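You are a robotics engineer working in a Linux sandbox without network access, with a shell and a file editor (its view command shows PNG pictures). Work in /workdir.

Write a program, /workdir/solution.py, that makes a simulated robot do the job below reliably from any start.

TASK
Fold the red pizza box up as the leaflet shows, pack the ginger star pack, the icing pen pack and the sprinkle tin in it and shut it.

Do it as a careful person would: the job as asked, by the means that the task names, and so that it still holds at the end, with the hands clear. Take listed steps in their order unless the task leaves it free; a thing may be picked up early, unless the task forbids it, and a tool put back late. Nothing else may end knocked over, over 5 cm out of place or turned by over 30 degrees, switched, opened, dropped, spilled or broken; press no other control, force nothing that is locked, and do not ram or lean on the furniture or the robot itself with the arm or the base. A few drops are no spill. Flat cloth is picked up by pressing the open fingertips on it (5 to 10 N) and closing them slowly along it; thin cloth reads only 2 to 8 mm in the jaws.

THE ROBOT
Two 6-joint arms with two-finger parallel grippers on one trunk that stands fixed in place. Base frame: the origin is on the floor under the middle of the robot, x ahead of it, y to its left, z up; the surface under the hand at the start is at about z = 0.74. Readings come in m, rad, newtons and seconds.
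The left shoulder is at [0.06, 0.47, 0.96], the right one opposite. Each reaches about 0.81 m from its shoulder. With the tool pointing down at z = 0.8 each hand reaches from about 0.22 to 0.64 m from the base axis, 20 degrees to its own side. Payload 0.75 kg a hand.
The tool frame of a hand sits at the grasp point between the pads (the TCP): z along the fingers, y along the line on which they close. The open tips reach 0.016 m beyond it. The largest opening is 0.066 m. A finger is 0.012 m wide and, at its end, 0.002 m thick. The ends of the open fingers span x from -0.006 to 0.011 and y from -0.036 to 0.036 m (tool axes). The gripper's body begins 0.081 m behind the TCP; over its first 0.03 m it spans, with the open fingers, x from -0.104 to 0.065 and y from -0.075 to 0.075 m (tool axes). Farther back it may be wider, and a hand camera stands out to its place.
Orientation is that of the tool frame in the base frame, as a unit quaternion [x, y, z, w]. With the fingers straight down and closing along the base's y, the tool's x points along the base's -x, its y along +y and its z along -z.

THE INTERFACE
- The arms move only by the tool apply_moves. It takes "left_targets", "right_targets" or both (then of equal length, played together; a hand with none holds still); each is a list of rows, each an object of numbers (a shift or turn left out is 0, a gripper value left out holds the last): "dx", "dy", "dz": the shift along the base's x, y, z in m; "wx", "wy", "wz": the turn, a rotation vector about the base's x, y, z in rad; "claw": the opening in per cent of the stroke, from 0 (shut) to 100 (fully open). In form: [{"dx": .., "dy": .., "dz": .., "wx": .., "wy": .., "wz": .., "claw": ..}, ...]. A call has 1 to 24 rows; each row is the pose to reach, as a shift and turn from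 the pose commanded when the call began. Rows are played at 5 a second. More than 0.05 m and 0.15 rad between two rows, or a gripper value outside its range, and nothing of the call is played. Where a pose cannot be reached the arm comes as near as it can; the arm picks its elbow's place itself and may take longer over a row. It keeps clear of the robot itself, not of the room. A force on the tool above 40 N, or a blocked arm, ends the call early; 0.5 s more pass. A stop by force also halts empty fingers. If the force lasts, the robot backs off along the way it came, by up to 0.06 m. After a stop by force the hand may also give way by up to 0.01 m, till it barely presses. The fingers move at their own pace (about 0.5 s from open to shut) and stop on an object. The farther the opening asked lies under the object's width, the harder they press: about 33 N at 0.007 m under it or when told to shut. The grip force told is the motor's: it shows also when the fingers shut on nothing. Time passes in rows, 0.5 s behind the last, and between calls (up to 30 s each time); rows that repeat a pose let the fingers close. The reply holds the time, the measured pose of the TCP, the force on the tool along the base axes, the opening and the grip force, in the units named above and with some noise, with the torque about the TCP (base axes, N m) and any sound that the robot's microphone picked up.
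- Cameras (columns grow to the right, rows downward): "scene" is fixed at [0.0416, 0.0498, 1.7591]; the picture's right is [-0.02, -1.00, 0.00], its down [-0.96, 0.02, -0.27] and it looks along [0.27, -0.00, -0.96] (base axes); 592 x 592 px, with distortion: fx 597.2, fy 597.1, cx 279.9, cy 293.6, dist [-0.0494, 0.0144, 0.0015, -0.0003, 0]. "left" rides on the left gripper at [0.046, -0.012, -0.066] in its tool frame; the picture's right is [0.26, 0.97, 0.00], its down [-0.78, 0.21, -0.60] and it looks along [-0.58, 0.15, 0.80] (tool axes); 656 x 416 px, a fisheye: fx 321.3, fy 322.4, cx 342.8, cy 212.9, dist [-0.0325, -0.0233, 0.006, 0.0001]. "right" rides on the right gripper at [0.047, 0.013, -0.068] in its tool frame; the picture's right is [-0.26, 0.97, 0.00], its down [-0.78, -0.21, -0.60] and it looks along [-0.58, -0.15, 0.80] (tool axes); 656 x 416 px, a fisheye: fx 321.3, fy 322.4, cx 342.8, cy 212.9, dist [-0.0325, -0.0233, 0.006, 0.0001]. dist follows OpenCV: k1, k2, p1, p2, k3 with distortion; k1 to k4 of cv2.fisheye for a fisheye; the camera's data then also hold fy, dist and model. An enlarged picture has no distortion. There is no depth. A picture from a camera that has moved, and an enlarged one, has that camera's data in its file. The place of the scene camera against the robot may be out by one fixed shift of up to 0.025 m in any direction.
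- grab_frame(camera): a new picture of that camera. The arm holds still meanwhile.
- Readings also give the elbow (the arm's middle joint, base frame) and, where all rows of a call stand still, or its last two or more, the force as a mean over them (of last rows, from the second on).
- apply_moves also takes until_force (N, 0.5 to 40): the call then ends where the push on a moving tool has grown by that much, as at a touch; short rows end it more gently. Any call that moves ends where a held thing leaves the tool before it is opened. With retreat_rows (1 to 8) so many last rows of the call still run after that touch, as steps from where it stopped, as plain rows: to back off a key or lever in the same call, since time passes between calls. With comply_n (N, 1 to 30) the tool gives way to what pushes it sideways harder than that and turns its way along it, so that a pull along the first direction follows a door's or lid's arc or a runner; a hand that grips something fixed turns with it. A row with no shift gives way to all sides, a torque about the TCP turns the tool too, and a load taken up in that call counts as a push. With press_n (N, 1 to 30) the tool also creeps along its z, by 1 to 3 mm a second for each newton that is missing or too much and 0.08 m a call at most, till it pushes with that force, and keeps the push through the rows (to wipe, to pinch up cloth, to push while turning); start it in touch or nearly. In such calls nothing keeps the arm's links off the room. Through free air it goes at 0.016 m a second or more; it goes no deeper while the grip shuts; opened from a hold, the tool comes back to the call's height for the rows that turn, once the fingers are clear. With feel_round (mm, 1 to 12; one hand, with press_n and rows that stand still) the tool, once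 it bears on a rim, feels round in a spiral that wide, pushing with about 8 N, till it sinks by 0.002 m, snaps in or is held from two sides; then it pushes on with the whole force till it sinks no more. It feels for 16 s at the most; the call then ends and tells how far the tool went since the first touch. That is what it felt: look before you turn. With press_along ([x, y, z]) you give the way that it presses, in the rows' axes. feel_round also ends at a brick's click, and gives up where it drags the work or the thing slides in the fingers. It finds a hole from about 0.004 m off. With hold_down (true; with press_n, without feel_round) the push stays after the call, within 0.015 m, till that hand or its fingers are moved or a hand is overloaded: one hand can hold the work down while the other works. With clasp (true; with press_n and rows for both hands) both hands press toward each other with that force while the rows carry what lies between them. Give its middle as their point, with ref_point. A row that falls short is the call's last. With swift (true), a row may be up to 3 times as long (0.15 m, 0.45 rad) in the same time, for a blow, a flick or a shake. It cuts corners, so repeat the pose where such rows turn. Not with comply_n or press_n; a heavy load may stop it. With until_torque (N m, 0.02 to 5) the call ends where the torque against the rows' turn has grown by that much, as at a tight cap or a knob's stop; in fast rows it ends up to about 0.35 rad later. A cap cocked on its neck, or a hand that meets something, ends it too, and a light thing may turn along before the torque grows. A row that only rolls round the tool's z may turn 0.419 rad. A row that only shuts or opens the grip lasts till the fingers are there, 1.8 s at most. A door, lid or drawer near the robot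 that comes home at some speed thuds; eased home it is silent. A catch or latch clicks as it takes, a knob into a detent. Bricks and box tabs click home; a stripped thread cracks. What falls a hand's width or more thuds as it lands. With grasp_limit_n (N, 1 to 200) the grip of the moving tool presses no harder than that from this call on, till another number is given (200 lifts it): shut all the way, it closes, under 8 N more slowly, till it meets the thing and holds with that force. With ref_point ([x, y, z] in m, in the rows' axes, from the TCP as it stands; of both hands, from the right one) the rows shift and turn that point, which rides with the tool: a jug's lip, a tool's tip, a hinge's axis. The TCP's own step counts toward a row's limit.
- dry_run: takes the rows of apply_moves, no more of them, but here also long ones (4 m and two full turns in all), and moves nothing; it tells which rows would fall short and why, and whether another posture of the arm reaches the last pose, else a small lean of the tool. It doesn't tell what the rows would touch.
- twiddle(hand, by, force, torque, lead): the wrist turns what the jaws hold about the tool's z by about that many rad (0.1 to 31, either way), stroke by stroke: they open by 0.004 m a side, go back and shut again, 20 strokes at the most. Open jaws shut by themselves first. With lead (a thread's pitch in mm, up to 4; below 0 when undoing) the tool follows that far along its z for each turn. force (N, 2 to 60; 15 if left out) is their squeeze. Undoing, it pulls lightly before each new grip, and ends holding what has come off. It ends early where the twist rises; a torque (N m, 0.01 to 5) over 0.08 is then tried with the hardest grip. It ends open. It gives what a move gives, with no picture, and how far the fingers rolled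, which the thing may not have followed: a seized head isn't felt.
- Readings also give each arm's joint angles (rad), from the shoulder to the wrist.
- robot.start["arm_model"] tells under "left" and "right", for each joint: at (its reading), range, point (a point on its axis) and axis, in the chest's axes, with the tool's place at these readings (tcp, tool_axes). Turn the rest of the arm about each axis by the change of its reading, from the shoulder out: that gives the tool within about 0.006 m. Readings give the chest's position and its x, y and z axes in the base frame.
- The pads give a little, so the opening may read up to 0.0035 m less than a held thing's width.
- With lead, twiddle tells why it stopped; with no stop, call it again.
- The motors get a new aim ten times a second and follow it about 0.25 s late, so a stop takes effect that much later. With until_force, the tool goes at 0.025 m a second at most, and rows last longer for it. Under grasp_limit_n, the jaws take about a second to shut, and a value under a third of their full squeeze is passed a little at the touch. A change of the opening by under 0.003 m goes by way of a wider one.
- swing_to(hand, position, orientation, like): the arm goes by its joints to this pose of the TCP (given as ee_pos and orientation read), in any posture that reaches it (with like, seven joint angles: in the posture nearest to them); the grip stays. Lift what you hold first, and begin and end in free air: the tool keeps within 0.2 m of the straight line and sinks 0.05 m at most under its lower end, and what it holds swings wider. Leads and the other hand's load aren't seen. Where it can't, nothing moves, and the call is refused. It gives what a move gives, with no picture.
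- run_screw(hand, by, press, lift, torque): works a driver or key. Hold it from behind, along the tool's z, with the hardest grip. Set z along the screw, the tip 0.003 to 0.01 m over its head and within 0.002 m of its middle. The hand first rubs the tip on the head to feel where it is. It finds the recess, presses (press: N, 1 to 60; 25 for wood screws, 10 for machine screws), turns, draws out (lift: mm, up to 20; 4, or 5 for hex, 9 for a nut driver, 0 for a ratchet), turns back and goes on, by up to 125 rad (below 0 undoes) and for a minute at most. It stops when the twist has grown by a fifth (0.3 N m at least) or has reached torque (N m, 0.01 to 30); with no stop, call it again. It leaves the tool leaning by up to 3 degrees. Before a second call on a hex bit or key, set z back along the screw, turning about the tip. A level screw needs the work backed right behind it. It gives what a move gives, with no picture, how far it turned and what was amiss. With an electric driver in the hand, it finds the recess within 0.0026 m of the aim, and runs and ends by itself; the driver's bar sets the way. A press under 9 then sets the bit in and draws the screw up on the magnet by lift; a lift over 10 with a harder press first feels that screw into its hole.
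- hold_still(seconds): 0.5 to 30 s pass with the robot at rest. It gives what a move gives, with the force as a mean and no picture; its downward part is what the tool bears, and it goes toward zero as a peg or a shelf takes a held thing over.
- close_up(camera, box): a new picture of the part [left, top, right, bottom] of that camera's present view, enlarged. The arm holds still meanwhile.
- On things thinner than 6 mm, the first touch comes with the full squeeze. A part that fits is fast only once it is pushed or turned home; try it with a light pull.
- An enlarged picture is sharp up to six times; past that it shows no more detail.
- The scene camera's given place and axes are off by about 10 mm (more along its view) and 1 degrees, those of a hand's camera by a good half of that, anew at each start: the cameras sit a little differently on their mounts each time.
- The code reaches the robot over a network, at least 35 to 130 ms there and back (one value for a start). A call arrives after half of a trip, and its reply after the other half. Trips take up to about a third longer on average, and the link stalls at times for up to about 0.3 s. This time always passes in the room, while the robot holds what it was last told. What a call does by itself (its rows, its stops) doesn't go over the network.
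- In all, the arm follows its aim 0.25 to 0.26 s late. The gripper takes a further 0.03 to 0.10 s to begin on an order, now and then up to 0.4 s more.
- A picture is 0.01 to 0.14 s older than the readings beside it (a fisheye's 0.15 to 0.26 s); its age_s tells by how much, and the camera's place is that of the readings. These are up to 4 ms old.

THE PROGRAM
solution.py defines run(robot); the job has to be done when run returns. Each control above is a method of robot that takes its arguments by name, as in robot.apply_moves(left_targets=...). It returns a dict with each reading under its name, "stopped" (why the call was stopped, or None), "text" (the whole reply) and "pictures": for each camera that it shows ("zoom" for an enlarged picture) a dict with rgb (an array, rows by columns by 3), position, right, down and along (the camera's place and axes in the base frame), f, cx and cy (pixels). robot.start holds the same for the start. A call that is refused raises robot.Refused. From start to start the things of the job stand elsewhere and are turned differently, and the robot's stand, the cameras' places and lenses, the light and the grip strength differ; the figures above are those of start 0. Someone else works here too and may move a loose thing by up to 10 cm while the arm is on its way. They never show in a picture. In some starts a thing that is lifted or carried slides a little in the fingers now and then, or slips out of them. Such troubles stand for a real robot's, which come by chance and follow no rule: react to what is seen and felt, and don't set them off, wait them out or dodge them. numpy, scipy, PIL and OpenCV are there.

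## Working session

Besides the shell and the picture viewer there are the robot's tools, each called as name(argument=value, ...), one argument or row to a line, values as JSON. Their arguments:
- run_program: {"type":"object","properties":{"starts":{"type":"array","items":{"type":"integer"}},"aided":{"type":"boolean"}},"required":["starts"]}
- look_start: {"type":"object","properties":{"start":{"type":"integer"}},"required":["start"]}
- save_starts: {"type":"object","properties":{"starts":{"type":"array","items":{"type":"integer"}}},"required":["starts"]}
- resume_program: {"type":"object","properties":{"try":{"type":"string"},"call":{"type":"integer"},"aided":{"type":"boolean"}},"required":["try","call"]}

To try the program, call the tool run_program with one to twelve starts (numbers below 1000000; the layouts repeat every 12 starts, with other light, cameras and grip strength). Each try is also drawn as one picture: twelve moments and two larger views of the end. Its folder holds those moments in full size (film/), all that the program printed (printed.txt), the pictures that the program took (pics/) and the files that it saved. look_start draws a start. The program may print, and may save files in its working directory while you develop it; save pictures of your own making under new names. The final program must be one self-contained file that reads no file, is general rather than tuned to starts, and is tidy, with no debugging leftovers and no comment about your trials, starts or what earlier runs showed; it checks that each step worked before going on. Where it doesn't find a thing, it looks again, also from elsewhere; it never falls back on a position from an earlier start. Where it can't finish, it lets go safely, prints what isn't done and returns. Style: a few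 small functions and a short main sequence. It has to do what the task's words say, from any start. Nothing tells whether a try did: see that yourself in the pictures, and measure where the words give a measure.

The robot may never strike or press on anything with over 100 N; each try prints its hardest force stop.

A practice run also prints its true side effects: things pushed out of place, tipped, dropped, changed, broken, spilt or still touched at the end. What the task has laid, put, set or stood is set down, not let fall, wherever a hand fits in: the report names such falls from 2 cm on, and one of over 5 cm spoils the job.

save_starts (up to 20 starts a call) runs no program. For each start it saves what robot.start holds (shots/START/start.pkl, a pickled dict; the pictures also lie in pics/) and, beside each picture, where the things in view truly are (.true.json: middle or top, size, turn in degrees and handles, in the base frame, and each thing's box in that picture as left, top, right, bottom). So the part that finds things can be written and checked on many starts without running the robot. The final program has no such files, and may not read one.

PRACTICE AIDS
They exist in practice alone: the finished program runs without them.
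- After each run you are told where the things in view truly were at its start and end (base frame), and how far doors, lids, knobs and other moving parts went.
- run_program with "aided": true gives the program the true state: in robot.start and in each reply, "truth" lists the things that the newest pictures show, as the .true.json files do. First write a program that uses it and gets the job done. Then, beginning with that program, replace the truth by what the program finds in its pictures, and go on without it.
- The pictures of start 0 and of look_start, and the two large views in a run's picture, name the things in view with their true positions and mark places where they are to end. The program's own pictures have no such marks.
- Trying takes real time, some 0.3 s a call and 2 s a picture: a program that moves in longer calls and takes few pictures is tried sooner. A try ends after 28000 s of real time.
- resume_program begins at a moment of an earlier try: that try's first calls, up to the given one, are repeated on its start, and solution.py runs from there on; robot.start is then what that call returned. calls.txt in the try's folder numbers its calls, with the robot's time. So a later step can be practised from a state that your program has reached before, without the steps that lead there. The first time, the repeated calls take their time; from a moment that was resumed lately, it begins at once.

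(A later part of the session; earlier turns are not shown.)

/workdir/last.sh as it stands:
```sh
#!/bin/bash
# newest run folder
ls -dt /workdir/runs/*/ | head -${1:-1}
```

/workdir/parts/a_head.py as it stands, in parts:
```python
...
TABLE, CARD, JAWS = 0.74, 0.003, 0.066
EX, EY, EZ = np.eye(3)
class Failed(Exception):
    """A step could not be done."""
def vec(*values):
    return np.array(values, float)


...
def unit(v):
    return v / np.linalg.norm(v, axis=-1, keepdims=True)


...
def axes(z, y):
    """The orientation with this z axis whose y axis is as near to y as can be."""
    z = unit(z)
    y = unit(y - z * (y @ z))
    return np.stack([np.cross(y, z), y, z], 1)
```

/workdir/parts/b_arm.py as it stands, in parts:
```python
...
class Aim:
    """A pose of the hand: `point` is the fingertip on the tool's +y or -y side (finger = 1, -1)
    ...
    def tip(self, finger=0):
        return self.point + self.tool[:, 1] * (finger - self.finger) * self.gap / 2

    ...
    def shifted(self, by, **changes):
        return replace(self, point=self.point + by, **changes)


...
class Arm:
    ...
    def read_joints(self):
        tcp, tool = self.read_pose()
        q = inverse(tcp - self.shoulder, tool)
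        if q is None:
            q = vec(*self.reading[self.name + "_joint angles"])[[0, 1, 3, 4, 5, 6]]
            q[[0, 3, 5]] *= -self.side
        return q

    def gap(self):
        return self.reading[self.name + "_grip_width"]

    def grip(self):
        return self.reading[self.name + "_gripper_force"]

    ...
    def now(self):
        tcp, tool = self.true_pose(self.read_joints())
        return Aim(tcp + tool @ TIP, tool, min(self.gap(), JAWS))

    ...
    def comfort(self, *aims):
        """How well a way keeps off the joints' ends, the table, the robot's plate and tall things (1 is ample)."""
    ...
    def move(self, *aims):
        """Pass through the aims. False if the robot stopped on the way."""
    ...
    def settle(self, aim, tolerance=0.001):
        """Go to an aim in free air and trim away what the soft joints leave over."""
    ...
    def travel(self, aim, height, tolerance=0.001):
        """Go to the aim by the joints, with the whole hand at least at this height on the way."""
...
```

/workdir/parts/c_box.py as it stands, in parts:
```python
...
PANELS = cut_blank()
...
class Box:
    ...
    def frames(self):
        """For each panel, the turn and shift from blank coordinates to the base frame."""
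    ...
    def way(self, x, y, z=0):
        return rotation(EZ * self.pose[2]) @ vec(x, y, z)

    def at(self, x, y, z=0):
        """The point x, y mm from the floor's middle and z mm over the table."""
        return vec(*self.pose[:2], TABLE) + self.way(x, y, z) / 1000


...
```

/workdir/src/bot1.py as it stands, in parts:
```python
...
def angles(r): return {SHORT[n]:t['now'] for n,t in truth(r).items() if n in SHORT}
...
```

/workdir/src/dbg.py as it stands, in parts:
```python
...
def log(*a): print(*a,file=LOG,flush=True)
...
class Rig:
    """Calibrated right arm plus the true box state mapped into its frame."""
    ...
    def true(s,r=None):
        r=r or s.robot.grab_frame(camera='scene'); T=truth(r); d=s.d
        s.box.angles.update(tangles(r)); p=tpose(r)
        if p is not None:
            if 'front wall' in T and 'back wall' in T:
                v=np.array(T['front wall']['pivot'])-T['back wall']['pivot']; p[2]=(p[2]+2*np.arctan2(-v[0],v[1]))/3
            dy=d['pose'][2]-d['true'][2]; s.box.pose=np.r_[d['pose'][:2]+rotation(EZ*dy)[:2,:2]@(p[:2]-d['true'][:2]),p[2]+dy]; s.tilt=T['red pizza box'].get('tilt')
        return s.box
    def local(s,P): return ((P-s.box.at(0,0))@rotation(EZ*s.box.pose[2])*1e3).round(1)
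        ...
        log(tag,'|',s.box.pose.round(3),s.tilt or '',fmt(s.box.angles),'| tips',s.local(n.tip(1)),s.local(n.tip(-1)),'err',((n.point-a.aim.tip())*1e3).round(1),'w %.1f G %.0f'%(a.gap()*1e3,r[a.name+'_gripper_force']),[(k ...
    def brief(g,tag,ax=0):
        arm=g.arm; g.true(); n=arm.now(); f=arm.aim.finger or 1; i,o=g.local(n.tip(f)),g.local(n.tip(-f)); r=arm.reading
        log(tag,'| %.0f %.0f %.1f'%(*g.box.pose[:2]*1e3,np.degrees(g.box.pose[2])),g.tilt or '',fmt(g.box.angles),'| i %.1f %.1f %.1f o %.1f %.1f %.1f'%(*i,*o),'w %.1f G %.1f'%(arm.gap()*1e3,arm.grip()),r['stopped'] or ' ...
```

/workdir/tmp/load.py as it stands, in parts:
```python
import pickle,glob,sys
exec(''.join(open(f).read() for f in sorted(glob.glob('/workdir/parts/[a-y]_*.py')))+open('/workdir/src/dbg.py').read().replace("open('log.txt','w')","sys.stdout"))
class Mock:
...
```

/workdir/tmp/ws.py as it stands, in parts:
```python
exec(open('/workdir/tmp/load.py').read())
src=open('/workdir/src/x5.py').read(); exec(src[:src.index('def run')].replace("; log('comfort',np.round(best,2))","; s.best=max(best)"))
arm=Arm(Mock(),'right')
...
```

```bash
cd /workdir
cat > src/fold0.py <<'E'
class Crease:
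    def __init__(s,arm,box,name,along=0):
        p=PANELS[name]; spin,shift=box.frames()[p.parent]
        s.out=spin@np.cross(EZ,p.axis); s.origin=shift+spin@(p.pivot+np.abs(p.axis)*along/1e3)+EZ*CARD/2
        best=[]
        for s.finger in(1,-1): best.append(arm.comfort(s.aim(.007,-3,.06),s.aim(.007,38,.06)))
        s.finger=1 if best[0]>best[1]-.1 else -1; log('comfort',np.round(best,2))
    def aim(s,back,lean,gap,push=0,squeeze=0,rows=1,pull=0):
        a=np.radians(lean); u=np.cos(a)*s.out+np.sin(a)*EZ
        return Aim(s.origin-s.out*back,axes(np.sin(a)*s.out-np.cos(a)*EZ,-s.finger*u),gap,s.finger,-EZ*push-s.out*pull,squeeze,rows)
    def back(s,arm): return (s.origin-arm.now().tip(s.finger))@s.out
def gap_for(L,th,a,b):
    th,a=np.radians(th),np.radians(a)
    x,z=L*np.cos(th)+.0015*np.sin(th)+b,L*np.sin(th)-.0015*np.cos(th)-.0015
    return x*np.cos(a)+z*np.sin(a)-.09*(z*np.cos(a)-x*np.sin(a))
def go(arm,*aims):
    if not arm.move(*aims): raise Failed('stopped '+str(arm.reading['stopped']))
def drag(g,Y,to):
    arm=g.arm; box=g.true(); a=Aim(box.at(0,Y,10),axes(-EZ,box.way(-1,0))); arm.travel(a,TABLE+.04)
    a=a.shifted(-EZ*.007,push=-EZ*15); arm.move(a); d=vec(*to,0)-box.at(0,0)*vec(1,1,0)
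    arm.move(a.shifted(d,rows=12,push=-EZ*15+unit(d)*6)); arm.move(arm.aim.shifted(EZ*.02,push=EZ*0,rows=1)); g.brief('dragged')
def ratchet(g,c,L,F=22,verbose=True):
    arm=g.arm; claw=min(L+.013,JAWS); b=claw-L-.003
    arm.travel(c.aim(b,-3,claw).shifted(EZ*.008),TABLE+.07)
    down=c.aim(b,-3,claw,0,0,3); down=replace(down,point=down.tip(),finger=0)
    go(arm,down,replace(down,push=-EZ*F)); b=c.back(arm); lean=-3
    def hold(lean,claw,gap,rows): go(arm,c.aim(b,lean,max(gap,claw),F,max(gap-claw,0),rows,3))
    for stage in range(6):
        while arm.grip()<7 and claw>.03:
            claw-=.0035; hold(lean,claw,arm.gap()-.0035,1)
        w0=arm.gap(); g.brief(('closed',round(claw*1e3,1)))
        if arm.grip()<7: return b
        for a in(10,22,35):
            hold(a,claw,arm.gap(),3)
            if verbose or a==35: g.brief(a)
            if a<35 and arm.grip()<8: claw-=.0035; hold(a,claw,arm.gap()-.001,1)
        claw=min(w0+.004,JAWS); lean=-1
        go(arm,c.aim(b,35,arm.aim.gap,10,arm.aim.squeeze),c.aim(b,30,claw,10,0,2),c.aim(b,lean,claw,F)); g.brief('upright')
    raise Failed('ratchet')
E
cat src/fold0.py - > src/x7.py <<'E'
def run(robot):
    g=Rig(robot,'10'); arm=g.arm
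    drag(g,-200,(.42,-.23))
    for s in (1,-1):
        c=Crease(arm,g.true(),('side',s)); L=.0532
        b=ratchet(g,c,L)
        go(arm,c.aim(b,4,.05,15,0,4)); g.brief('release')
        for th,a in((90,10),(105,25),(120,40)):
            go(arm,c.aim(b,a,gap_for(L,th,a,b),15,0,4)); g.brief((th,a))
            if s<0: robot.hold_still(seconds=8)
            go(arm,c.aim(b,5,.045,10,0,4)); g.brief('release')
        go(arm,c.aim(b,0,.045,0,0,4)); arm.move(arm.aim.shifted(EZ*.07)); robot.hold_still(seconds=10); g.brief('10 s later')
E
./mk.sh src/x7.py
```

```text
(no output)
```

run_program(
  starts=[10],
  aided=true,
)

```text
start 10: the program crashed; ended at 111 s after 100 calls; force stops 0; side effects: kit box left side is still touched; picture: runs/027_start10/film.png
truly, at the start (base frame, m): red pizza box middle [0.398, -0.049, 0.741], turned -174.0 degrees; ginger star pack middle [0.539, 0.25, 0.753], turned 175.0 degrees; red pizza box inside top [0.398, -0.05, 0.743], turned -174.0 degrees; icing pen pack middle [0.408, 0.267, 0.75], turned -91.0 degrees; sprinkle tin middle [0.32, 0.227, 0.753], turned 15.0 degrees; red pizza box right side middle [0.291, -0.06, 0.741], turned to -0.0 degrees (shut 90.0, open 0.0); red pizza box front wall middle [0.387, 0.064, 0.741], turned to -0.0 degrees (shut 90.0, open 0.0); red pizza box right front ear middle [0.279, 0.052, 0.741], turned to -0.0 degrees (shut 90.0, open 0.0); red pizza box back wall middle [0.41, -0.161, 0.741], turned to -0.0 degrees (shut 90.0, open 0.0); red pizza box right back ear middle [0.302, -0.172, 0.741], turned to 0.0 degrees (shut 90.0, open 0.0); red pizza box wall top middle [0.384, 0.094, 0.741], turned to -0.0 degrees (shut 90.0, open 0.0); red pizza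 box left side middle [0.506, -0.038, 0.741], turned to -0.0 degrees (shut 90.0, open 0.0); red pizza box inner wall middle [0.381, 0.123, 0.741], turned to -0.0 degrees (shut 90.0, open 0.0); red pizza box left front ear middle [0.494, 0.074, 0.741], turned to -0.0 degrees (shut 90.0, open 0.0); red pizza box left back ear middle [0.517, -0.15, 0.741], turned to 0.0 degrees (shut 90.0, open 0.0); red pizza box lid middle [0.421, -0.269, 0.741], turned to 0.0 degrees (shut 90.0, open 0.0)
truly, at the end (base frame, m): red pizza box middle [0.4, -0.208, 0.752], turned -176.0 degrees; ginger star pack middle [0.539, 0.25, 0.753], turned 175.0 degrees; red pizza box inside top [0.4, -0.209, 0.754], turned -176.0 degrees; icing pen pack middle [0.408, 0.267, 0.75], turned -91.0 degrees; sprinkle tin middle [0.32, 0.227, 0.753], turned 15.0 degrees; red pizza box left side middle [0.507, -0.199, 0.741], turned to 7.6 degrees (shut 90.0, open 0.0); red pizza box left front ear middle [0.498, -0.087, 0.742], turned to 0.3 degrees (shut 90.0, open 0.0); red pizza box left back ear middle [0.515, -0.312, 0.742], turned to 0.2 degrees (shut 90.0, open 0.0); red pizza box front wall middle [0.391, -0.095, 0.753], turned to 1.2 degrees (shut 90.0, open 0.0); red pizza box back wall middle [0.408, -0.321, 0.753], turned to 2.1 degrees (shut 90.0, open 0.0); red pizza box wall top middle [0.389, -0.065, 0.753], turned to -0.1 degrees (shut 90.0, open 0.0); red pizza box inner wall middle [0.387, -0.036, 0.754], turned to -0.0 degrees (shut 90.0, open 0.0); red pizza box right side middle [0.293, -0.216, 0.766], turned to 0.0 degrees (shut 90.0, open 0.0); red pizza box left lid wing middle [0.514, -0.424, 0.745], turned to 1.1 degrees (shut 90.0, open 0.0); red pizza box right front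 ear middle [0.284, -0.104, 0.766], turned to 0.1 degrees (shut 90.0, open 0.0); red pizza box right back ear middle [0.301, -0.328, 0.766], turned to 0.2 degrees (shut 90.0, open 0.0)
truly, parts that move: red pizza box right side turns from 90 (shut) to 0 (open) degrees: -0 at the start, -0 to -0 on the way, 0 at the end; red pizza box front wall turns from 90 (shut) to 0 (open) degrees: -0 at the start, -0 to 1.5 on the way, 1.2 at the end; red pizza box right front ear turns from 90 (shut) to 0 (open) degrees: -0 at the start, -0 to 0.2 on the way, 0.1 at the end; red pizza box back wall turns from 90 (shut) to 0 (open) degrees: -0 at the start, -0.1 to 3 on the way, 2.1 at the end; red pizza box right back ear turns from 90 (shut) to 0 (open) degrees: 0 at the start, 0 to 0.2 on the way, 0.2 at the end; red pizza box wall top turns from 90 (shut) to 0 (open) degrees: -0 at the start, -0.1 to -0 on the way, -0.1 at the end; red pizza box left side turns from 90 (shut) to 0 (open) degrees: -0 at the start, -0 to 57.1 on the way, 7.6 at the end; red pizza box inner wall turns from 90 (shut) to 0 (open) degrees: -0 at the start, -0 to -0 on the way, -0 at the end
Traceback (most recent call last):
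  File "solution.py", line 648, in run
    b=ratchet(g,c,L)
  File "solution.py", line 642, in ratchet
    raise Failed('ratchet')
<run_path>.Failed: ratchet
```

```bash
cd /workdir && cat $(./last.sh)/log.txt | cut -c1-180
```

```text
dragged | 421 -201 4.9   | i -34.2 -233.6 23.2 o 31.8 -233.1 22.7 w 66.0 G 0.0  
comfort [0.49 0.13]
('closed', 55.5) | 419 -201 4.7   | i 74.1 -0.8 2.8 o 133.8 -0.9 0.3 w 59.7 G 11.0  
10 | 418 -201 3.9  side+=14 | i 73.9 0.1 2.9 o 132.7 0.2 12.8 w 59.7 G 10.5  
22 | 417 -200 3.9  side+=28 | i 73.8 -1.4 3.2 o 128.4 -1.8 24.9 w 58.7 G 7.4  
35 | 414 -201 3.9  side+=7 | i 78.3 -0.3 4.0 o 119.8 -1.8 32.5 w 50.4 G 0.1  
upright | 413 -200 4.1  side+=7 | i 78.0 -0.8 2.4 o 142.6 0.3 1.7 w 64.6 G 1.4  
('closed', 49.7) | 412 -201 3.9  side+=8 | i 79.9 0.7 2.7 o 133.1 1.4 2.0 w 53.3 G 8.6  
10 | 411 -200 3.7  side+=19 | i 80.8 -0.1 3.0 o 132.3 0.3 11.5 w 52.2 G 7.5  
22 | 407 -200 2.9  side+=31 | i 84.2 0.2 4.3 o 129.3 0.6 22.1 w 48.5 G 4.5  
35 | 406 -200 2.9  side+=44 | i 84.5 0.4 5.1 o 124.0 0.2 32.7 w 48.2 G 13.7  
upright | 407 -200 2.9  side+=18 | i 82.7 0.8 2.3 o 140.7 3.3 1.2 w 58.0 G 2.8  
('closed', 43.3) | 407 -200 2.7  side+=18 | i 83.1 1.7 2.5 o 131.2 3.4 1.8 w 48.2 G 15.5  
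10 | 407 -199 2.7  side+=29 | i 83.2 0.9 2.9 o 129.8 2.2 10.8 w 47.3 G 14.6  
22 | 407 -199 2.5  side+=41 | i 82.7 1.5 3.6 o 126.4 2.6 20.9 w 47.0 G 9.7  
35 | 407 -199 2.5  side+=55 | i 82.8 2.8 4.5 o 121.0 2.8 30.7 w 46.3 G 10.0  
upright | 407 -199 2.7  side+=21 | i 83.4 2.4 2.4 o 135.9 4.8 1.7 w 52.6 G 1.6  
('closed', 41.7) | 407 -199 2.7  side+=20 | i 83.1 2.5 2.7 o 130.2 4.4 2.0 w 47.2 G 11.7  
10 | 407 -199 2.5  side+=31 | i 82.9 3.1 2.9 o 128.9 4.9 10.9 w 46.8 G 14.2  
22 | 407 -199 1.9  side+=44 | i 82.3 4.2 3.5 o 125.2 5.8 20.5 w 46.2 G 13.2  
35 | 407 -199 1.9  side+=57 | i 82.4 5.6 4.6 o 119.5 5.7 30.1 w 45.0 G 10.3  
upright | 408 -200 2.5 10 front=1 back=3 side+=10 | i 83.1 4.9 2.8 o 133.0 7.6 2.4 w 49.9 G 0.1  
('closed', 40.7) | 404 -202 2.5 9 front=1 back=3 side+=9 wing+=1 | i 88.2 6.6 2.7 o 132.4 8.4 2.6 w 44.2 G 8.8  
10 | 401 -202 1.9  front=1 side+=10 wing+=1 | i 89.7 6.5 4.2 o 132.8 8.4 11.6 w 43.8 G 7.7  
22 | 400 -203 1.9 10 front=2 back=3 side+=10 wing+=1 | i 91.2 6.4 3.3 o 124.1 7.2 16.2 w 35.3 G 0.0  
35 | 398 -204 2.1 9 front=2 back=3 side+=10 wing+=1 | i 92.0 7.0 4.0 o 118.1 7.0 21.9 w 31.7 G 0.1  
upright | 397 -205 2.7 9 front=2 back=3 side+=9 wing+=1 | i 90.9 7.4 2.3 o 140.1 9.6 1.4 w 49.3 G 2.8  
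('closed', 37.7) | 397 -205 2.9 9 front=2 back=3 side+=9 wing+=1 | i 91.3 7.4 2.7 o 133.0 8.7 1.9 w 41.7 G 9.6  
10 | 395 -205 2.7 1 front=1 side+=10 wing+=1 | i 92.9 7.5 4.1 o 133.2 8.8 10.5 w 40.8 G 7.7  
22 | 395 -207 3.7 8 front=1 back=2 side+=8 wing+=1 | i 96.5 7.7 3.3 o 126.6 7.4 15.1 w 32.3 G 0.0  
35 | 394 -207 3.7 8 front=1 back=2 side+=8 wing+=1 | i 96.7 7.8 3.9 o 120.4 7.1 20.2 w 28.8 G 0.0  
upright | 393 -208 3.9 8 front=1 back=2 side+=8 wing+=1 | i 95.7 8.7 2.6 o 141.9 9.8 1.7 w 46.3 G 2.2  
```

```bash
cd /workdir && python3 - <<'E'
s=open('src/fold0.py').read()
s=s[:s.index('def ratchet')]+'''def stage(g,name,L,F=22,top=35,along=0,rows=10):
    arm=g.arm; box=g.true(); th=box.angles.get(name,0); c=Crease(arm,box,name,along)
    b=.010; claw=min(gap_for(L,th,-3,b)+.003+.004*(th>20),JAWS)
    arm.travel(c.aim(b,-3,claw).shifted(EZ*.008),TABLE+.02+L*np.sin(np.radians(th)))
    down=c.aim(b,-3,claw,0,0,3); down=replace(down,point=down.tip(),finger=0)
    go(arm,down,replace(down,push=-EZ*F)); b=c.back(arm); g.brief('down')
    def A(lean,claw,gap,rows): return c.aim(b,lean,max(gap,claw),F,max(gap-claw,0),rows,2)
    if th<50:
        while arm.grip()<8 and claw>.03:
            claw-=.0035; go(arm,A(-3,claw,arm.gap()-.0035,1))
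        w0=arm.gap(); g.brief(('closed',round(claw*1e3,1)))
        if arm.grip()>=8:
            go(arm,A(top/2,claw,w0,rows//2),A(top/2+4,claw-.0035,w0-.003,1),A(top,claw-.0035,w0-.004,rows//2)); g.brief(top)
            go(arm,replace(arm.aim,push=-EZ*10,rows=1),c.aim(b,top-5,min(w0+.005,JAWS),10,0,2)); g.brief('open')
    else:
        for t,a in((90,10),(105,25),(120,40)):
            go(arm,c.aim(b,a,gap_for(L,t,a,b),15,0,6)); g.brief((t,a))
            go(arm,c.aim(b,5,.045,10,0,4)); g.brief('release')
    go(arm,replace(arm.aim,push=EZ*0,rows=1),arm.aim.shifted(-arm.aim.tool[:,2]*.03+EZ*.04,push=EZ*0,rows=1)); g.brief('off')
    return g.box.angles.get(name,0)
'''
s=s.replace("; log('comfort',np.round(best,2))","; s.best=max(best)")
open('src/fold0.py','w').write(s)
E
cat src/fold0.py - > src/x7.py <<'E'
def run(robot):
    g=Rig(robot,'10'); arm=g.arm
    drag(g,-200,(.42,-.25))
    for s in (1,-1):
        for k in range(6):
            if stage(g,('side',s),.0532)>72: break
    robot.hold_still(seconds=10); g.brief('10 s later')
E
./mk.sh src/x7.py
```

```text
(no output)
```

run_program(
  starts=[10],
  aided=true,
)

```text
start 10: the program crashed; ended at 53 s after 44 calls; force stops 1, the hardest at 40 N; side effects: none; picture: runs/028_start10/film.png
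truly, at the start (base frame, m): red pizza box middle [0.398, -0.049, 0.741], turned -174.0 degrees; ginger star pack middle [0.539, 0.25, 0.753], turned 175.0 degrees; red pizza box inside top [0.398, -0.05, 0.743], turned -174.0 degrees; icing pen pack middle [0.408, 0.267, 0.75], turned -91.0 degrees; sprinkle tin middle [0.32, 0.227, 0.753], turned 15.0 degrees; red pizza box right side middle [0.291, -0.06, 0.741], turned to -0.0 degrees (shut 90.0, open 0.0); red pizza box front wall middle [0.387, 0.064, 0.741], turned to -0.0 degrees (shut 90.0, open 0.0); red pizza box right front ear middle [0.279, 0.052, 0.741], turned to -0.0 degrees (shut 90.0, open 0.0); red pizza box back wall middle [0.41, -0.161, 0.741], turned to -0.0 degrees (shut 90.0, open 0.0); red pizza box right back ear middle [0.302, -0.172, 0.741], turned to 0.0 degrees (shut 90.0, open 0.0); red pizza box wall top middle [0.384, 0.094, 0.741], turned to -0.0 degrees (shut 90.0, open 0.0); red pizza box left side middle [0.506, -0.038, 0.741], turned to -0.0 degrees (shut 90.0, open 0.0); red pizza box inner wall middle [0.381, 0.123, 0.741], turned to -0.0 degrees (shut 90.0, open 0.0); red pizza box left front ear middle [0.494, 0.074, 0.741], turned to -0.0 degrees (shut 90.0, open 0.0); red pizza box left back ear middle [0.517, -0.15, 0.741], turned to 0.0 degrees (shut 90.0, open 0.0); red pizza box lid middle [0.421, -0.269, 0.741], turned to 0.0 degrees (shut 90.0, open 0.0)
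truly, at the end (base frame, m): red pizza box middle [0.412, -0.217, 0.741], turned -175.0 degrees; ginger star pack middle [0.539, 0.25, 0.753], turned 175.0 degrees; red pizza box inside top [0.413, -0.219, 0.743], turned -175.0 degrees; icing pen pack middle [0.408, 0.267, 0.75], turned -91.0 degrees; sprinkle tin middle [0.32, 0.227, 0.753], turned 15.0 degrees; red pizza box left side middle [0.52, -0.208, 0.744], turned to 4.8 degrees (shut 90.0, open 0.0); red pizza box left front ear middle [0.511, -0.096, 0.744], turned to 0.0 degrees (shut 90.0, open 0.0); red pizza box left back ear middle [0.529, -0.32, 0.744], turned to 0.1 degrees (shut 90.0, open 0.0); red pizza box front wall middle [0.403, -0.104, 0.742], turned to 0.2 degrees (shut 90.0, open 0.0); red pizza box back wall middle [0.421, -0.33, 0.742], turned to 0.1 degrees (shut 90.0, open 0.0); red pizza box wall top middle [0.401, -0.074, 0.742], turned to -0.0 degrees (shut 90.0, open 0.0); red pizza box inner wall middle [0.399, -0.045, 0.742], turned to -0.0 degrees (shut 90.0, open 0.0); red pizza box right side middle [0.305, -0.225, 0.742], turned to 0.3 degrees (shut 90.0, open 0.0); red pizza box left lid wing middle [0.528, -0.433, 0.742], turned to 0.4 degrees (shut 90.0, open 0.0); red pizza box right front ear middle [0.296, -0.113, 0.742], turned to 0.1 degrees (shut 90.0, open 0.0); red pizza box right back ear middle [0.314, -0.338, 0.742], turned to 0.3 degrees (shut 90.0, open 0.0)
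truly, parts that move: red pizza box right side turns from 90 (shut) to 0 (open) degrees: -0 at the start, -0 to 0.3 on the way, 0.3 at the end; red pizza box front wall turns from 90 (shut) to 0 (open) degrees: -0 at the start, -0 to 0.4 on the way, 0.2 at the end; red pizza box right front ear turns from 90 (shut) to 0 (open) degrees: -0 at the start, -0.1 to 0.1 on the way, 0.1 at the end; red pizza box back wall turns from 90 (shut) to 0 (open) degrees: -0 at the start, -0.1 to 0.3 on the way, 0.1 at the end; red pizza box right back ear turns from 90 (shut) to 0 (open) degrees: 0 at the start, 0 to 0.3 on the way, 0.3 at the end; red pizza box wall top turns from 90 (shut) to 0 (open) degrees: -0 at the start, -0 to 0.1 on the way, -0 at the end; red pizza box left side turns from 90 (shut) to 0 (open) degrees: -0 at the start, -0 to 4.8 on the way, 4.8 at the end; red pizza box inner wall turns from 90 (shut) to 0 (open) degrees: -0 at the start, -0 to -0 on the way, -0 at the end
Traceback (most recent call last):
  File "solution.py", line 650, in run
    if stage(g,('side',s),.0532)>72: break
       ~~~~~^^^^^^^^^^^^^^^^^^^^
  File "solution.py", line 637, in stage
    go(arm,A(top/2,claw,w0,rows//2),A(top/2+4,claw-.0035,w0-.003,1),A(top,claw-.0035,w0-.004,rows//2)); g.brief(top)
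    ~~^^^^^^^^^^^^^^^^^^^^^^^^^^^^^^^^^^^^^^^^^^^^^^^^^^^^^^^^^^^^^^^^^^^^^^^^^^^^^^^^^^^^^^^^^^^^^^^^
  File "solution.py", line 620, in go
    if not arm.move(*aims): raise Failed('stopped '+str(arm.reading['stopped']))
                            ^^^^^^^^^^^^^^^^^^^^^^^^^^^^^^^^^^^^^^^^^^^^^^^^^^^^
<run_path>.Failed: stopped stopped in row 7 (right hand): the force on the tool passed its limit at 40 N (the readings are from after the stop); the commanded pose is now the measured one
```

```bash
cd /workdir && cat $(./last.sh)/log.txt | cut -c1-180
```

```text
dragged | 423 -213 3.9   | i -33.5 -239.9 23.0 o 32.5 -238.1 23.1 w 66.0 G 0.0  
down | 423 -213 3.9   | i 71.0 -0.3 2.8 o 136.0 -0.2 -0.6 w 65.1 G 0.2  
('closed', 59.0) | 424 -213 4.1   | i 70.7 -0.5 2.4 o 134.3 -0.6 -0.1 w 63.7 G 10.9  
35 | 419 -214 4.1  side+=4 | i 78.4 -0.1 3.5 o 121.1 -2.3 33.3 w 52.1 G 0.1  
open | 417 -215 4.5  side+=4 | i 78.0 0.1 3.7 o 133.7 -0.6 36.3 w 64.6 G 0.0  
off | 415 -215 4.7  side+=4 | i 59.5 -1.7 60.9 o 117.1 -2.2 92.9 w 65.9 G 0.0  
down | 414 -216 4.7  side+=3 | i 72.0 1.3 2.8 o 136.9 1.7 -0.5 w 64.9 G 0.0  
('closed', np.float64(55.2)) | 413 -216 4.5  side+=3 | i 73.9 1.4 2.6 o 134.1 1.7 0.0 w 60.3 G 11.1  
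```

```bash
cd /workdir
python3 - <<'E'
s=open('src/fold0.py').read()
old=s[s.index("            go(arm,A(top/2,claw"):s.index("            go(arm,replace(arm.aim,push=-EZ*10")]
new='''            for a in np.linspace(-3,top,9)[1:]:
                go(arm,A(a,claw,arm.gap(),4))
                if VERB: g.brief('%.0f'%a,f=True)
                if arm.grip()<2: break
                if arm.grip()<7 and a<top: claw-=.0035; go(arm,A(a,claw,arm.gap()-.0005,1))
            g.brief('top')
'''
s=s.replace(old,new).replace("c.aim(b,top-5,min","c.aim(b,a-5,min")
open('src/fold0.py','w').write("VERB=True\n"+s)
s=open('src/dbg.py').read()
s=s.replace("def brief(g,tag,ax=0)","def brief(g,tag,f=False)").replace("f=arm.aim.finger or 1; i,o=g.local(n.tip(f)),g.local(n.tip(-f))","k=arm.aim.finger or 1; i,o=g.local(n.tip(k)),g.local(n.tip(-k))").replace("r['stopped'] or '',[(k","('F %s dq %s'%(np.round(r[arm.name+'_ft_force']),((arm.read_joints()-arm.q)*1e3).round()) if f else ''),r['stopped'] or '',[(k")
open('src/dbg.py','w').write(s)
s=open('src/x7.py').read()
open('src/x7m.py','w').write('''def run(robot):
    global VERB
    g=Rig(robot,'10'); arm=g.arm
    drag(g,-200,(.42,-.25))
    for s in (1,-1):
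        for k in range(6):
            if stage(g,('side',s),.0532)>72: break
            VERB=k<1 and s>0
    robot.hold_still(seconds=10); g.brief('10 s later')
''')
E
cat src/fold0.py src/x7m.py > src/x7.py; ./mk.sh src/x7.py
```

```text
(no output)
```

run_program(
  starts=[10],
  aided=true,
)

```text
start 10: the program crashed; ended at 192 s after 181 calls; force stops 0; side effects: none; picture: runs/029_start10/film.png
truly, at the start (base frame, m): red pizza box middle [0.398, -0.049, 0.741], turned -174.0 degrees; ginger star pack middle [0.539, 0.25, 0.753], turned 175.0 degrees; red pizza box inside top [0.398, -0.05, 0.743], turned -174.0 degrees; icing pen pack middle [0.408, 0.267, 0.75], turned -91.0 degrees; sprinkle tin middle [0.32, 0.227, 0.753], turned 15.0 degrees; red pizza box right side middle [0.291, -0.06, 0.741], turned to -0.0 degrees (shut 90.0, open 0.0); red pizza box front wall middle [0.387, 0.064, 0.741], turned to -0.0 degrees (shut 90.0, open 0.0); red pizza box right front ear middle [0.279, 0.052, 0.741], turned to -0.0 degrees (shut 90.0, open 0.0); red pizza box back wall middle [0.41, -0.161, 0.741], turned to -0.0 degrees (shut 90.0, open 0.0); red pizza box right back ear middle [0.302, -0.172, 0.741], turned to 0.0 degrees (shut 90.0, open 0.0); red pizza box wall top middle [0.384, 0.094, 0.741], turned to -0.0 degrees (shut 90.0, open 0.0); red pizza box left side middle [0.506, -0.038, 0.741], turned to -0.0 degrees (shut 90.0, open 0.0); red pizza box inner wall middle [0.381, 0.123, 0.741], turned to -0.0 degrees (shut 90.0, open 0.0); red pizza box left front ear middle [0.494, 0.074, 0.741], turned to -0.0 degrees (shut 90.0, open 0.0); red pizza box left back ear middle [0.517, -0.15, 0.741], turned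 to 0.0 degrees (shut 90.0, open 0.0); red pizza box lid middle [0.421, -0.269, 0.741], turned to 0.0 degrees (shut 90.0, open 0.0)
truly, at the end (base frame, m): red pizza box middle [0.343, -0.211, 0.742], turned -179.0 degrees; ginger star pack middle [0.539, 0.25, 0.753], turned 175.0 degrees; red pizza box inside top [0.343, -0.213, 0.743], turned -179.0 degrees; icing pen pack middle [0.408, 0.267, 0.75], turned -91.0 degrees; sprinkle tin middle [0.32, 0.227, 0.753], turned 15.0 degrees; red pizza box right side middle [0.235, -0.213, 0.742], turned to 0.6 degrees (shut 90.0, open 0.0); red pizza box right front ear middle [0.233, -0.101, 0.742], turned to 0.2 degrees (shut 90.0, open 0.0); red pizza box right back ear middle [0.237, -0.326, 0.742], turned to 0.1 degrees (shut 90.0, open 0.0); red pizza box front wall middle [0.34, -0.098, 0.742], turned to -0.0 degrees (shut 90.0, open 0.0); red pizza box back wall middle [0.345, -0.324, 0.742], turned to -0.3 degrees (shut 90.0, open 0.0); red pizza box wall top middle [0.34, -0.068, 0.741], turned to 0.0 degrees (shut 90.0, open 0.0); red pizza box inner wall middle [0.339, -0.038, 0.742], turned to 0.1 degrees (shut 90.0, open 0.0); red pizza box left side middle [0.446, -0.209, 0.757], turned to 35.0 degrees (shut 90.0, open 0.0); red pizza box right lid wing middle [0.25, -0.438, 0.742], turned to 0.6 degrees (shut 90.0, open 0.0); red pizza box left front ear middle [0.444, -0.096, 0.757], turned to -0.2 degrees (shut 90.0, open 0.0); red pizza box left back ear middle [0.448, -0.321, 0.757], turned to -0.1 degrees (shut 90.0, open 0.0)
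truly, parts that move: red pizza box right side turns from 90 (shut) to 0 (open) degrees: -0 at the start, -0 to 0.6 on the way, 0.6 at the end; red pizza box front wall turns from 90 (shut) to 0 (open) degrees: -0 at the start, -0 to 0.5 on the way, -0 at the end; red pizza box right front ear turns from 90 (shut) to 0 (open) degrees: -0 at the start, -0 to 0.2 on the way, 0.2 at the end; red pizza box back wall turns from 90 (shut) to 0 (open) degrees: -0 at the start, -0.4 to 0.2 on the way, -0.3 at the end; red pizza box right back ear turns from 90 (shut) to 0 (open) degrees: 0 at the start, 0 to 0.2 on the way, 0.1 at the end; red pizza box wall top turns from 90 (shut) to 0 (open) degrees: -0 at the start, -0.1 to -0 on the way, 0 at the end; red pizza box left side turns from 90 (shut) to 0 (open) degrees: -0 at the start, -0 to 67.7 on the way, 35 at the end; red pizza box inner wall turns from 90 (shut) to 0 (open) degrees: -0 at the start, -0 to 0.1 on the way, 0.1 at the end
Traceback (most recent call last):
  File "solution.py", line 657, in run
    if stage(g,('side',s),.0532)>72: break
       ~~~~~^^^^^^^^^^^^^^^^^^^^
  File "solution.py", line 631, in stage
    go(arm,down,replace(down,push=-EZ*F)); b=c.back(arm); g.brief('down')
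    ~~^^^^^^^^^^^^^^^^^^^^^^^^^^^^^^^^^^^
  File "solution.py", line 621, in go
    if not arm.move(*aims): raise Failed('stopped '+str(arm.reading['stopped']))
                            ^^^^^^^^^^^^^^^^^^^^^^^^^^^^^^^^^^^^^^^^^^^^^^^^^^^^
<run_path>.Failed: stopped None
```

```bash
cd /workdir && cat $(./last.sh)/log.txt | cut -c1-180
```

```text
dragged | 423 -205 4.7   | i -34.9 -248.2 23.0 o 30.9 -247.6 23.2 w 65.8 G 0.1   
down | 423 -205 4.7   | i 71.8 0.4 2.7 o 136.6 0.2 -0.5 w 64.9 G 0.1   
('closed', 55.5) | 422 -206 4.5   | i 74.3 0.7 2.5 o 134.2 0.7 -0.2 w 60.0 G 10.3   
2 | 422 -206 4.7  side+=6 | i 74.1 0.7 2.7 o 134.0 0.4 4.7 w 59.9 G 9.9 F [10.  4. 17.] dq [-4. -0.  1.  7. -6. -3.]  
6 | 421 -206 4.5  side+=11 | i 74.5 0.9 2.7 o 133.5 0.5 9.3 w 59.4 G 9.1 F [10.  5. 16.] dq [-4.  0.  0.  8. -2.  1.]  
11 | 421 -206 3.9  side+=16 | i 74.2 1.3 2.9 o 132.1 1.2 14.1 w 59.0 G 9.0 F [10.  4. 16.] dq [-6. -0.  1. 13. -2. -0.]  
16 | 420 -206 3.7  side+=21 | i 74.8 1.4 3.1 o 131.3 1.4 19.1 w 58.7 G 7.5 F [10.  3. 18.] dq [-3. -1.  2.  7. -1.  9.]  
21 | 420 -205 3.7  side+=26 | i 74.5 0.8 3.1 o 129.3 0.4 23.3 w 58.4 G 6.6 F [10.  4. 16.] dq [-6. -1. -0. 22.  1. -2.]  
26 | 417 -206 3.7  side+=7 | i 78.7 0.9 3.2 o 123.9 -0.0 24.4 w 50.0 G 0.1 F [ 9.  4. 17.] dq [-6. -1.  2. 15. -2. 16.]  
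top | 417 -206 3.7  side+=7 | i 78.7 0.9 3.2 o 123.9 -0.0 24.4 w 50.0 G 0.1   
open | 413 -207 3.9  side+=7 | i 78.3 1.1 3.3 o 139.2 1.6 25.5 w 64.8 G 0.0   
off | 413 -207 3.9  side+=7 | i 69.2 0.7 68.8 o 130.1 1.0 90.7 w 64.8 G 0.1   
down | 412 -207 3.9  side+=6 | i 73.5 1.8 2.9 o 137.6 1.5 -0.5 w 64.2 G 0.1   
('closed', np.float64(54.6)) | 411 -207 3.9  side+=6 | i 75.4 0.9 2.7 o 133.5 0.8 0.0 w 58.2 G 9.5   
2 | 410 -207 3.7  side+=11 | i 75.9 0.7 2.8 o 133.7 0.6 4.5 w 57.8 G 8.7 F [10.  4. 13.] dq [-1.  1. -1.  6. -1. -0.]  
6 | 410 -207 3.7  side+=16 | i 75.6 0.7 2.9 o 133.0 0.7 8.9 w 57.8 G 9.1 F [10.  4. 14.] dq [ -4.   4.  -8.  16.   7. -11.]  
11 | 409 -207 3.5  side+=21 | i 75.7 0.7 2.8 o 132.3 0.5 13.6 w 57.6 G 7.8 F [10.  4. 14.] dq [-5. -0.  1. 20. -1. -9.]  
16 | 409 -207 3.1  side+=26 | i 74.9 0.8 3.0 o 130.3 0.8 17.9 w 57.3 G 6.8 F [ 9.  5. 13.] dq [ -5.   1.  -3.  27.   9. -13.]  
21 | 404 -207 2.7  side+=28 | i 80.4 0.5 3.2 o 130.0 0.4 21.1 w 52.7 G 4.1 F [ 9.  4. 14.] dq [ -8.  -2.  -0.  38.   3. -18.]  
26 | 400 -208 2.7  side+=31 | i 83.8 1.1 3.6 o 129.1 0.9 24.5 w 49.9 G 8.8 F [11.  3. 14.] dq [ -6.  -3.  -1.  34.   4. -14.]  
30 | 400 -208 2.7  side+=36 | i 83.7 0.7 3.8 o 127.1 0.5 28.4 w 49.9 G 9.2 F [ 6.  3. 16.] dq [ -8.  -5.   2.  45.  -4. -27.]  
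35 | 400 -208 2.7  side+=41 | i 83.4 1.1 4.1 o 124.5 0.7 32.3 w 49.9 G 6.6 F [ 6.  1. 16.] dq [ -5.  -6.   2.  35.  -3. -13.]  
top | 400 -208 2.7  side+=41 | i 83.4 1.1 4.1 o 124.5 0.7 32.3 w 49.9 G 6.6   
open | 398 -208 2.9  side+=16 | i 83.0 1.5 3.5 o 137.8 2.6 34.7 w 63.0 G 0.1   
off | 399 -207 2.9  side+=16 | i 69.4 1.3 70.2 o 124.5 2.5 101.8 w 63.6 G 0.2   
down | 399 -207 2.9  side+=16 | i 69.7 -0.2 2.6 o 134.5 -0.7 -0.6 w 64.9 G 0.1   
('closed', np.float64(55.4)) | 400 -207 2.7  side+=17 | i 71.1 -0.2 2.6 o 130.4 -0.5 0.4 w 59.4 G 9.8   
top | 385 -209 1.7  side+=54 | i 83.5 0.4 4.4 o 121.7 -0.2 31.0 w 46.6 G 10.8   
open | 384 -208 1.9  side+=25 | i 82.3 -0.7 3.6 o 137.6 0.3 35.3 w 63.8 G 0.1   
off | 385 -208 1.9  side+=25 | i 69.9 -2.2 68.9 o 125.7 -1.3 100.9 w 64.3 G 0.1   
down | 385 -208 1.9  side+=25 | i 74.0 2.3 2.2 o 138.0 2.3 -0.6 w 64.1 G 0.1   
('closed', np.float64(41.7)) | 379 -209 1.7  side+=27 | i 79.9 2.2 2.5 o 125.3 2.5 0.3 w 45.5 G 9.3   
top | 376 -209 0.9  side+=68 | i 83.4 3.4 5.5 o 115.7 2.9 27.5 w 39.1 G 11.8   
open | 374 -209 1.7  side+=37 | i 82.9 1.8 3.8 o 126.7 1.9 29.0 w 50.5 G 0.1   
off | 374 -209 1.7  side+=35 | i 69.0 0.4 65.5 o 113.0 0.6 90.3 w 50.6 G 0.1   
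down | 374 -209 1.7  side+=35 | i 72.8 1.6 2.5 o 129.4 1.5 -0.3 w 56.7 G 0.0   
('closed', np.float64(29.1)) | 375 -209 1.7  side+=59 | i 72.8 1.7 2.5 o 102.9 1.6 1.0 w 30.2 G 2.0   
off | 354 -209 1.5  side+=35 | i 94.4 0.9 74.0 o 123.7 0.8 72.4 w 29.3 G 0.1   
down | 354 -209 1.5  side+=35 | i 73.8 1.1 2.2 o 130.7 1.1 -0.3 w 56.9 G 0.0   
('closed', np.float64(29.2)) | 355 -209 1.2  side+=59 | i 73.4 1.7 2.6 o 103.5 1.7 1.3 w 30.1 G 2.2   
off | 336 -211 0.7  side+=35 | i 93.0 -0.4 73.6 o 121.5 -0.3 72.0 w 28.6 G 0.1   
```

```bash
cd /workdir
python3 - <<'E'
s=open('src/fold0.py').read()
s=s[:s.index('def stage')]
old=s[s.index('def gap_for'):s.index('def go(')]
s=s.replace(old,'''def gap_for(L,th,a,b):
    th,a=np.radians(th),np.radians(a); s=np.linspace(0,L,200)
    x,z=s*np.cos(th)+.0015*np.sin(th)+b,s*np.sin(th)-.0015*np.cos(th)-.0015
    h=z*np.cos(a)-x*np.sin(a); ok=h>=min(0,h.max())
    return (x*np.cos(a)+z*np.sin(a)-.09*h)[ok].max()
''')
s+='''def leave(g):
    arm=g.arm; go(arm,replace(arm.aim,push=EZ*0,rows=1),arm.aim.shifted(-arm.aim.tool[:,2]*.03+EZ*.04,push=EZ*0,rows=1)); g.brief('off')
def lift(g,name,L,F=22,top=36,along=0):
    arm=g.arm; box=g.true(); th=box.angles.get(name,0); c=Crease(arm,box,name,along)
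    b=.011; claw=min(gap_for(L,th,-3,b)+.003,JAWS); b=b+claw-gap_for(L,th,-3,b)-.003
    arm.travel(c.aim(b,-3,claw).shifted(EZ*.008),TABLE+.02+L*np.sin(np.radians(th)))
    down=c.aim(b,-3,claw,0,0,3); down=replace(down,point=down.tip(),finger=0)
    go(arm,down,replace(down,push=-EZ*F)); b=c.back(arm); w1=claw
    def A(lean,claw,gap,rows): return c.aim(b,lean,max(gap,claw),F,max(gap-claw,0),rows,2)
    while arm.grip()<6 and claw>w1-.016:
        claw-=.0035; go(arm,A(-3,claw,arm.gap()-.0035,1))
    w0=arm.gap(); g.brief(('closed',round(claw*1e3,1)))
    go(arm,A(top,claw,w0-.003,24)); g.brief(top,f=True)
    go(arm,replace(arm.aim,push=-EZ*8,rows=1),c.aim(b,top-5,w1,8,0,3)); leave(g)
def bend(g,name,L,b,plan,along=0,F=14):
    arm=g.arm; box=g.true(); th=box.angles.get(name,0); c=Crease(arm,box,name,along)
    w=min(gap_for(L,th,3,b)+.008,JAWS)
    arm.travel(c.aim(b,3,w).shifted(EZ*.06),TABLE+.07); arm.settle(c.aim(b,3,w).shifted(EZ*.005))
    go(arm,c.aim(b,3,w,F,0,2)); b=c.back(arm)
    for t,a,wait in plan:
        go(arm,c.aim(b,a,gap_for(L,t,a,b),F,0,8)); g.brief((t,a,wait))
        if wait: robot_.hold_still(seconds=wait)
        go(arm,c.aim(b,3,w,F*.7,0,8)); g.brief('  release')
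    leave(g)
'''
open('src/fold0.py','w').write(s)
open('src/x7m.py','w').write('''def run(robot):
    global robot_; robot_=robot
    g=Rig(robot,'10'); arm=g.arm; L=.0532
    drag(g,-200,(.435,-.26))
    for s in (1,-1):
        n=('side',s)
        for k in range(4):
            lift(g,n,L)
            if g.box.angles.get(n,0)>27: break
        bend(g,n,L,.012,[(75,3,0),(90,10,0),(90,10,10),(105,25,0),(115,35,0)])
        bend(g,n,L,.042,[(115,30,0),(125,35,0),(135,35,0),(145,35,0)]+[(145,35,10)]*(s<0))
    robot.hold_still(seconds=20); g.brief('20 s later')
''')
E
cat src/fold0.py src/x7m.py > src/x7.py; ./mk.sh src/x7.py
```

```text
(no output)
```

run_program(
  starts=[10],
  aided=true,
)

```text
start 10: the program crashed; ended at 224 s after 171 calls; force stops 1, the hardest at 40 N; side effects: kit box right side is still touched; picture: runs/030_start10/film.png
truly, at the start (base frame, m): red pizza box middle [0.398, -0.049, 0.741], turned -174.0 degrees; ginger star pack middle [0.539, 0.25, 0.753], turned 175.0 degrees; red pizza box inside top [0.398, -0.05, 0.743], turned -174.0 degrees; icing pen pack middle [0.408, 0.267, 0.75], turned -91.0 degrees; sprinkle tin middle [0.32, 0.227, 0.753], turned 15.0 degrees; red pizza box right side middle [0.291, -0.06, 0.741], turned to -0.0 degrees (shut 90.0, open 0.0); red pizza box front wall middle [0.387, 0.064, 0.741], turned to -0.0 degrees (shut 90.0, open 0.0); red pizza box right front ear middle [0.279, 0.052, 0.741], turned to -0.0 degrees (shut 90.0, open 0.0); red pizza box back wall middle [0.41, -0.161, 0.741], turned to -0.0 degrees (shut 90.0, open 0.0); red pizza box right back ear middle [0.302, -0.172, 0.741], turned to 0.0 degrees (shut 90.0, open 0.0); red pizza box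 wall top middle [0.384, 0.094, 0.741], turned to -0.0 degrees (shut 90.0, open 0.0); red pizza box left side middle [0.506, -0.038, 0.741], turned to -0.0 degrees (shut 90.0, open 0.0); red pizza box inner wall middle [0.381, 0.123, 0.741], turned to -0.0 degrees (shut 90.0, open 0.0); red pizza box left front ear middle [0.494, 0.074, 0.741], turned to -0.0 degrees (shut 90.0, open 0.0); red pizza box left back ear middle [0.517, -0.15, 0.741], turned to 0.0 degrees (shut 90.0, open 0.0); red pizza box lid middle [0.421, -0.269, 0.741], turned to 0.0 degrees (shut 90.0, open 0.0)
truly, at the end (base frame, m): red pizza box middle [0.414, -0.215, 0.741], turned -179.0 degrees; ginger star pack middle [0.539, 0.25, 0.753], turned 175.0 degrees; red pizza box inside top [0.414, -0.216, 0.743], turned -179.0 degrees; icing pen pack middle [0.408, 0.267, 0.75], turned -91.0 degrees; sprinkle tin middle [0.32, 0.227, 0.753], turned 15.0 degrees; red pizza box right side middle [0.31, -0.216, 0.756], turned to 32.9 degrees (shut 90.0, open 0.0); red pizza box right back ear middle [0.311, -0.328, 0.756], turned to 0.4 degrees (shut 90.0, open 0.0); red pizza box right front ear middle [0.309, -0.103, 0.756], turned to 0.1 degrees (shut 90.0, open 0.0); red pizza box back wall middle [0.415, -0.328, 0.742], turned to 0.1 degrees (shut 90.0, open 0.0); red pizza box front wall middle [0.413, -0.101, 0.742], turned to 0.2 degrees (shut 90.0, open 0.0); red pizza box wall top middle [0.412, -0.071, 0.742], turned to -0.1 degrees (shut 90.0, open 0.0); red pizza box inner wall middle [0.412, -0.042, 0.742], turned to -0.1 degrees (shut 90.0, open 0.0); red pizza box left side middle [0.521, -0.213, 0.75], turned to 19.2 degrees (shut 90.0, open 0.0); red pizza box right lid wing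 middle [0.318, -0.44, 0.742], turned to 0.3 degrees (shut 90.0, open 0.0); red pizza box left back ear middle [0.521, -0.326, 0.75], turned to 0.3 degrees (shut 90.0, open 0.0); red pizza box left front ear middle [0.519, -0.101, 0.75], turned to 0.1 degrees (shut 90.0, open 0.0)
truly, parts that move: red pizza box right side turns from 90 (shut) to 0 (open) degrees: -0 at the start, -0 to 68.4 on the way, 32.9 at the end; red pizza box front wall turns from 90 (shut) to 0 (open) degrees: -0 at the start, -0 to 1.5 on the way, 0.2 at the end; red pizza box right front ear turns from 90 (shut) to 0 (open) degrees: -0 at the start, -0 to 0.4 on the way, 0.1 at the end; red pizza box back wall turns from 90 (shut) to 0 (open) degrees: -0 at the start, -0.1 to 3 on the way, 0.1 at the end; red pizza box right back ear turns from 90 (shut) to 0 (open) degrees: 0 at the start, 0 to 0.4 on the way, 0.4 at the end; red pizza box wall top turns from 90 (shut) to 0 (open) degrees: -0 at the start, -0.1 to -0 on the way, -0.1 at the end; red pizza box left side turns from 90 (shut) to 0 (open) degrees: -0 at the start, -0 to 66 on the way, 19.2 at the end; red pizza box inner wall turns from 90 (shut) to 0 (open) degrees: -0 at the start, -0.1 to -0 on the way, -0.1 at the end
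Traceback (most recent call last):
  File "solution.py", line 660, in run
    bend(g,n,L,.012,[(75,3,0),(90,10,0),(90,10,10),(105,25,0),(115,35,0)])
    ~~~~^^^^^^^^^^^^^^^^^^^^^^^^^^^^^^^^^^^^^^^^^^^^^^^^^^^^^^^^^^^^^^^^^^
  File "solution.py", line 647, in bend
    go(arm,c.aim(b,a,gap_for(L,t,a,b),F,0,8)); g.brief((t,a,wait))
    ~~^^^^^^^^^^^^^^^^^^^^^^^^^^^^^^^^^^^^^^^
  File "solution.py", line 622, in go
    if not arm.move(*aims): raise Failed('stopped '+str(arm.reading['stopped']))
                            ^^^^^^^^^^^^^^^^^^^^^^^^^^^^^^^^^^^^^^^^^^^^^^^^^^^^
<run_path>.Failed: stopped stopped in row 6 (right hand): the force on the tool passed its limit at 40 N (the readings are from after the stop); the commanded pose is now the measured one
```

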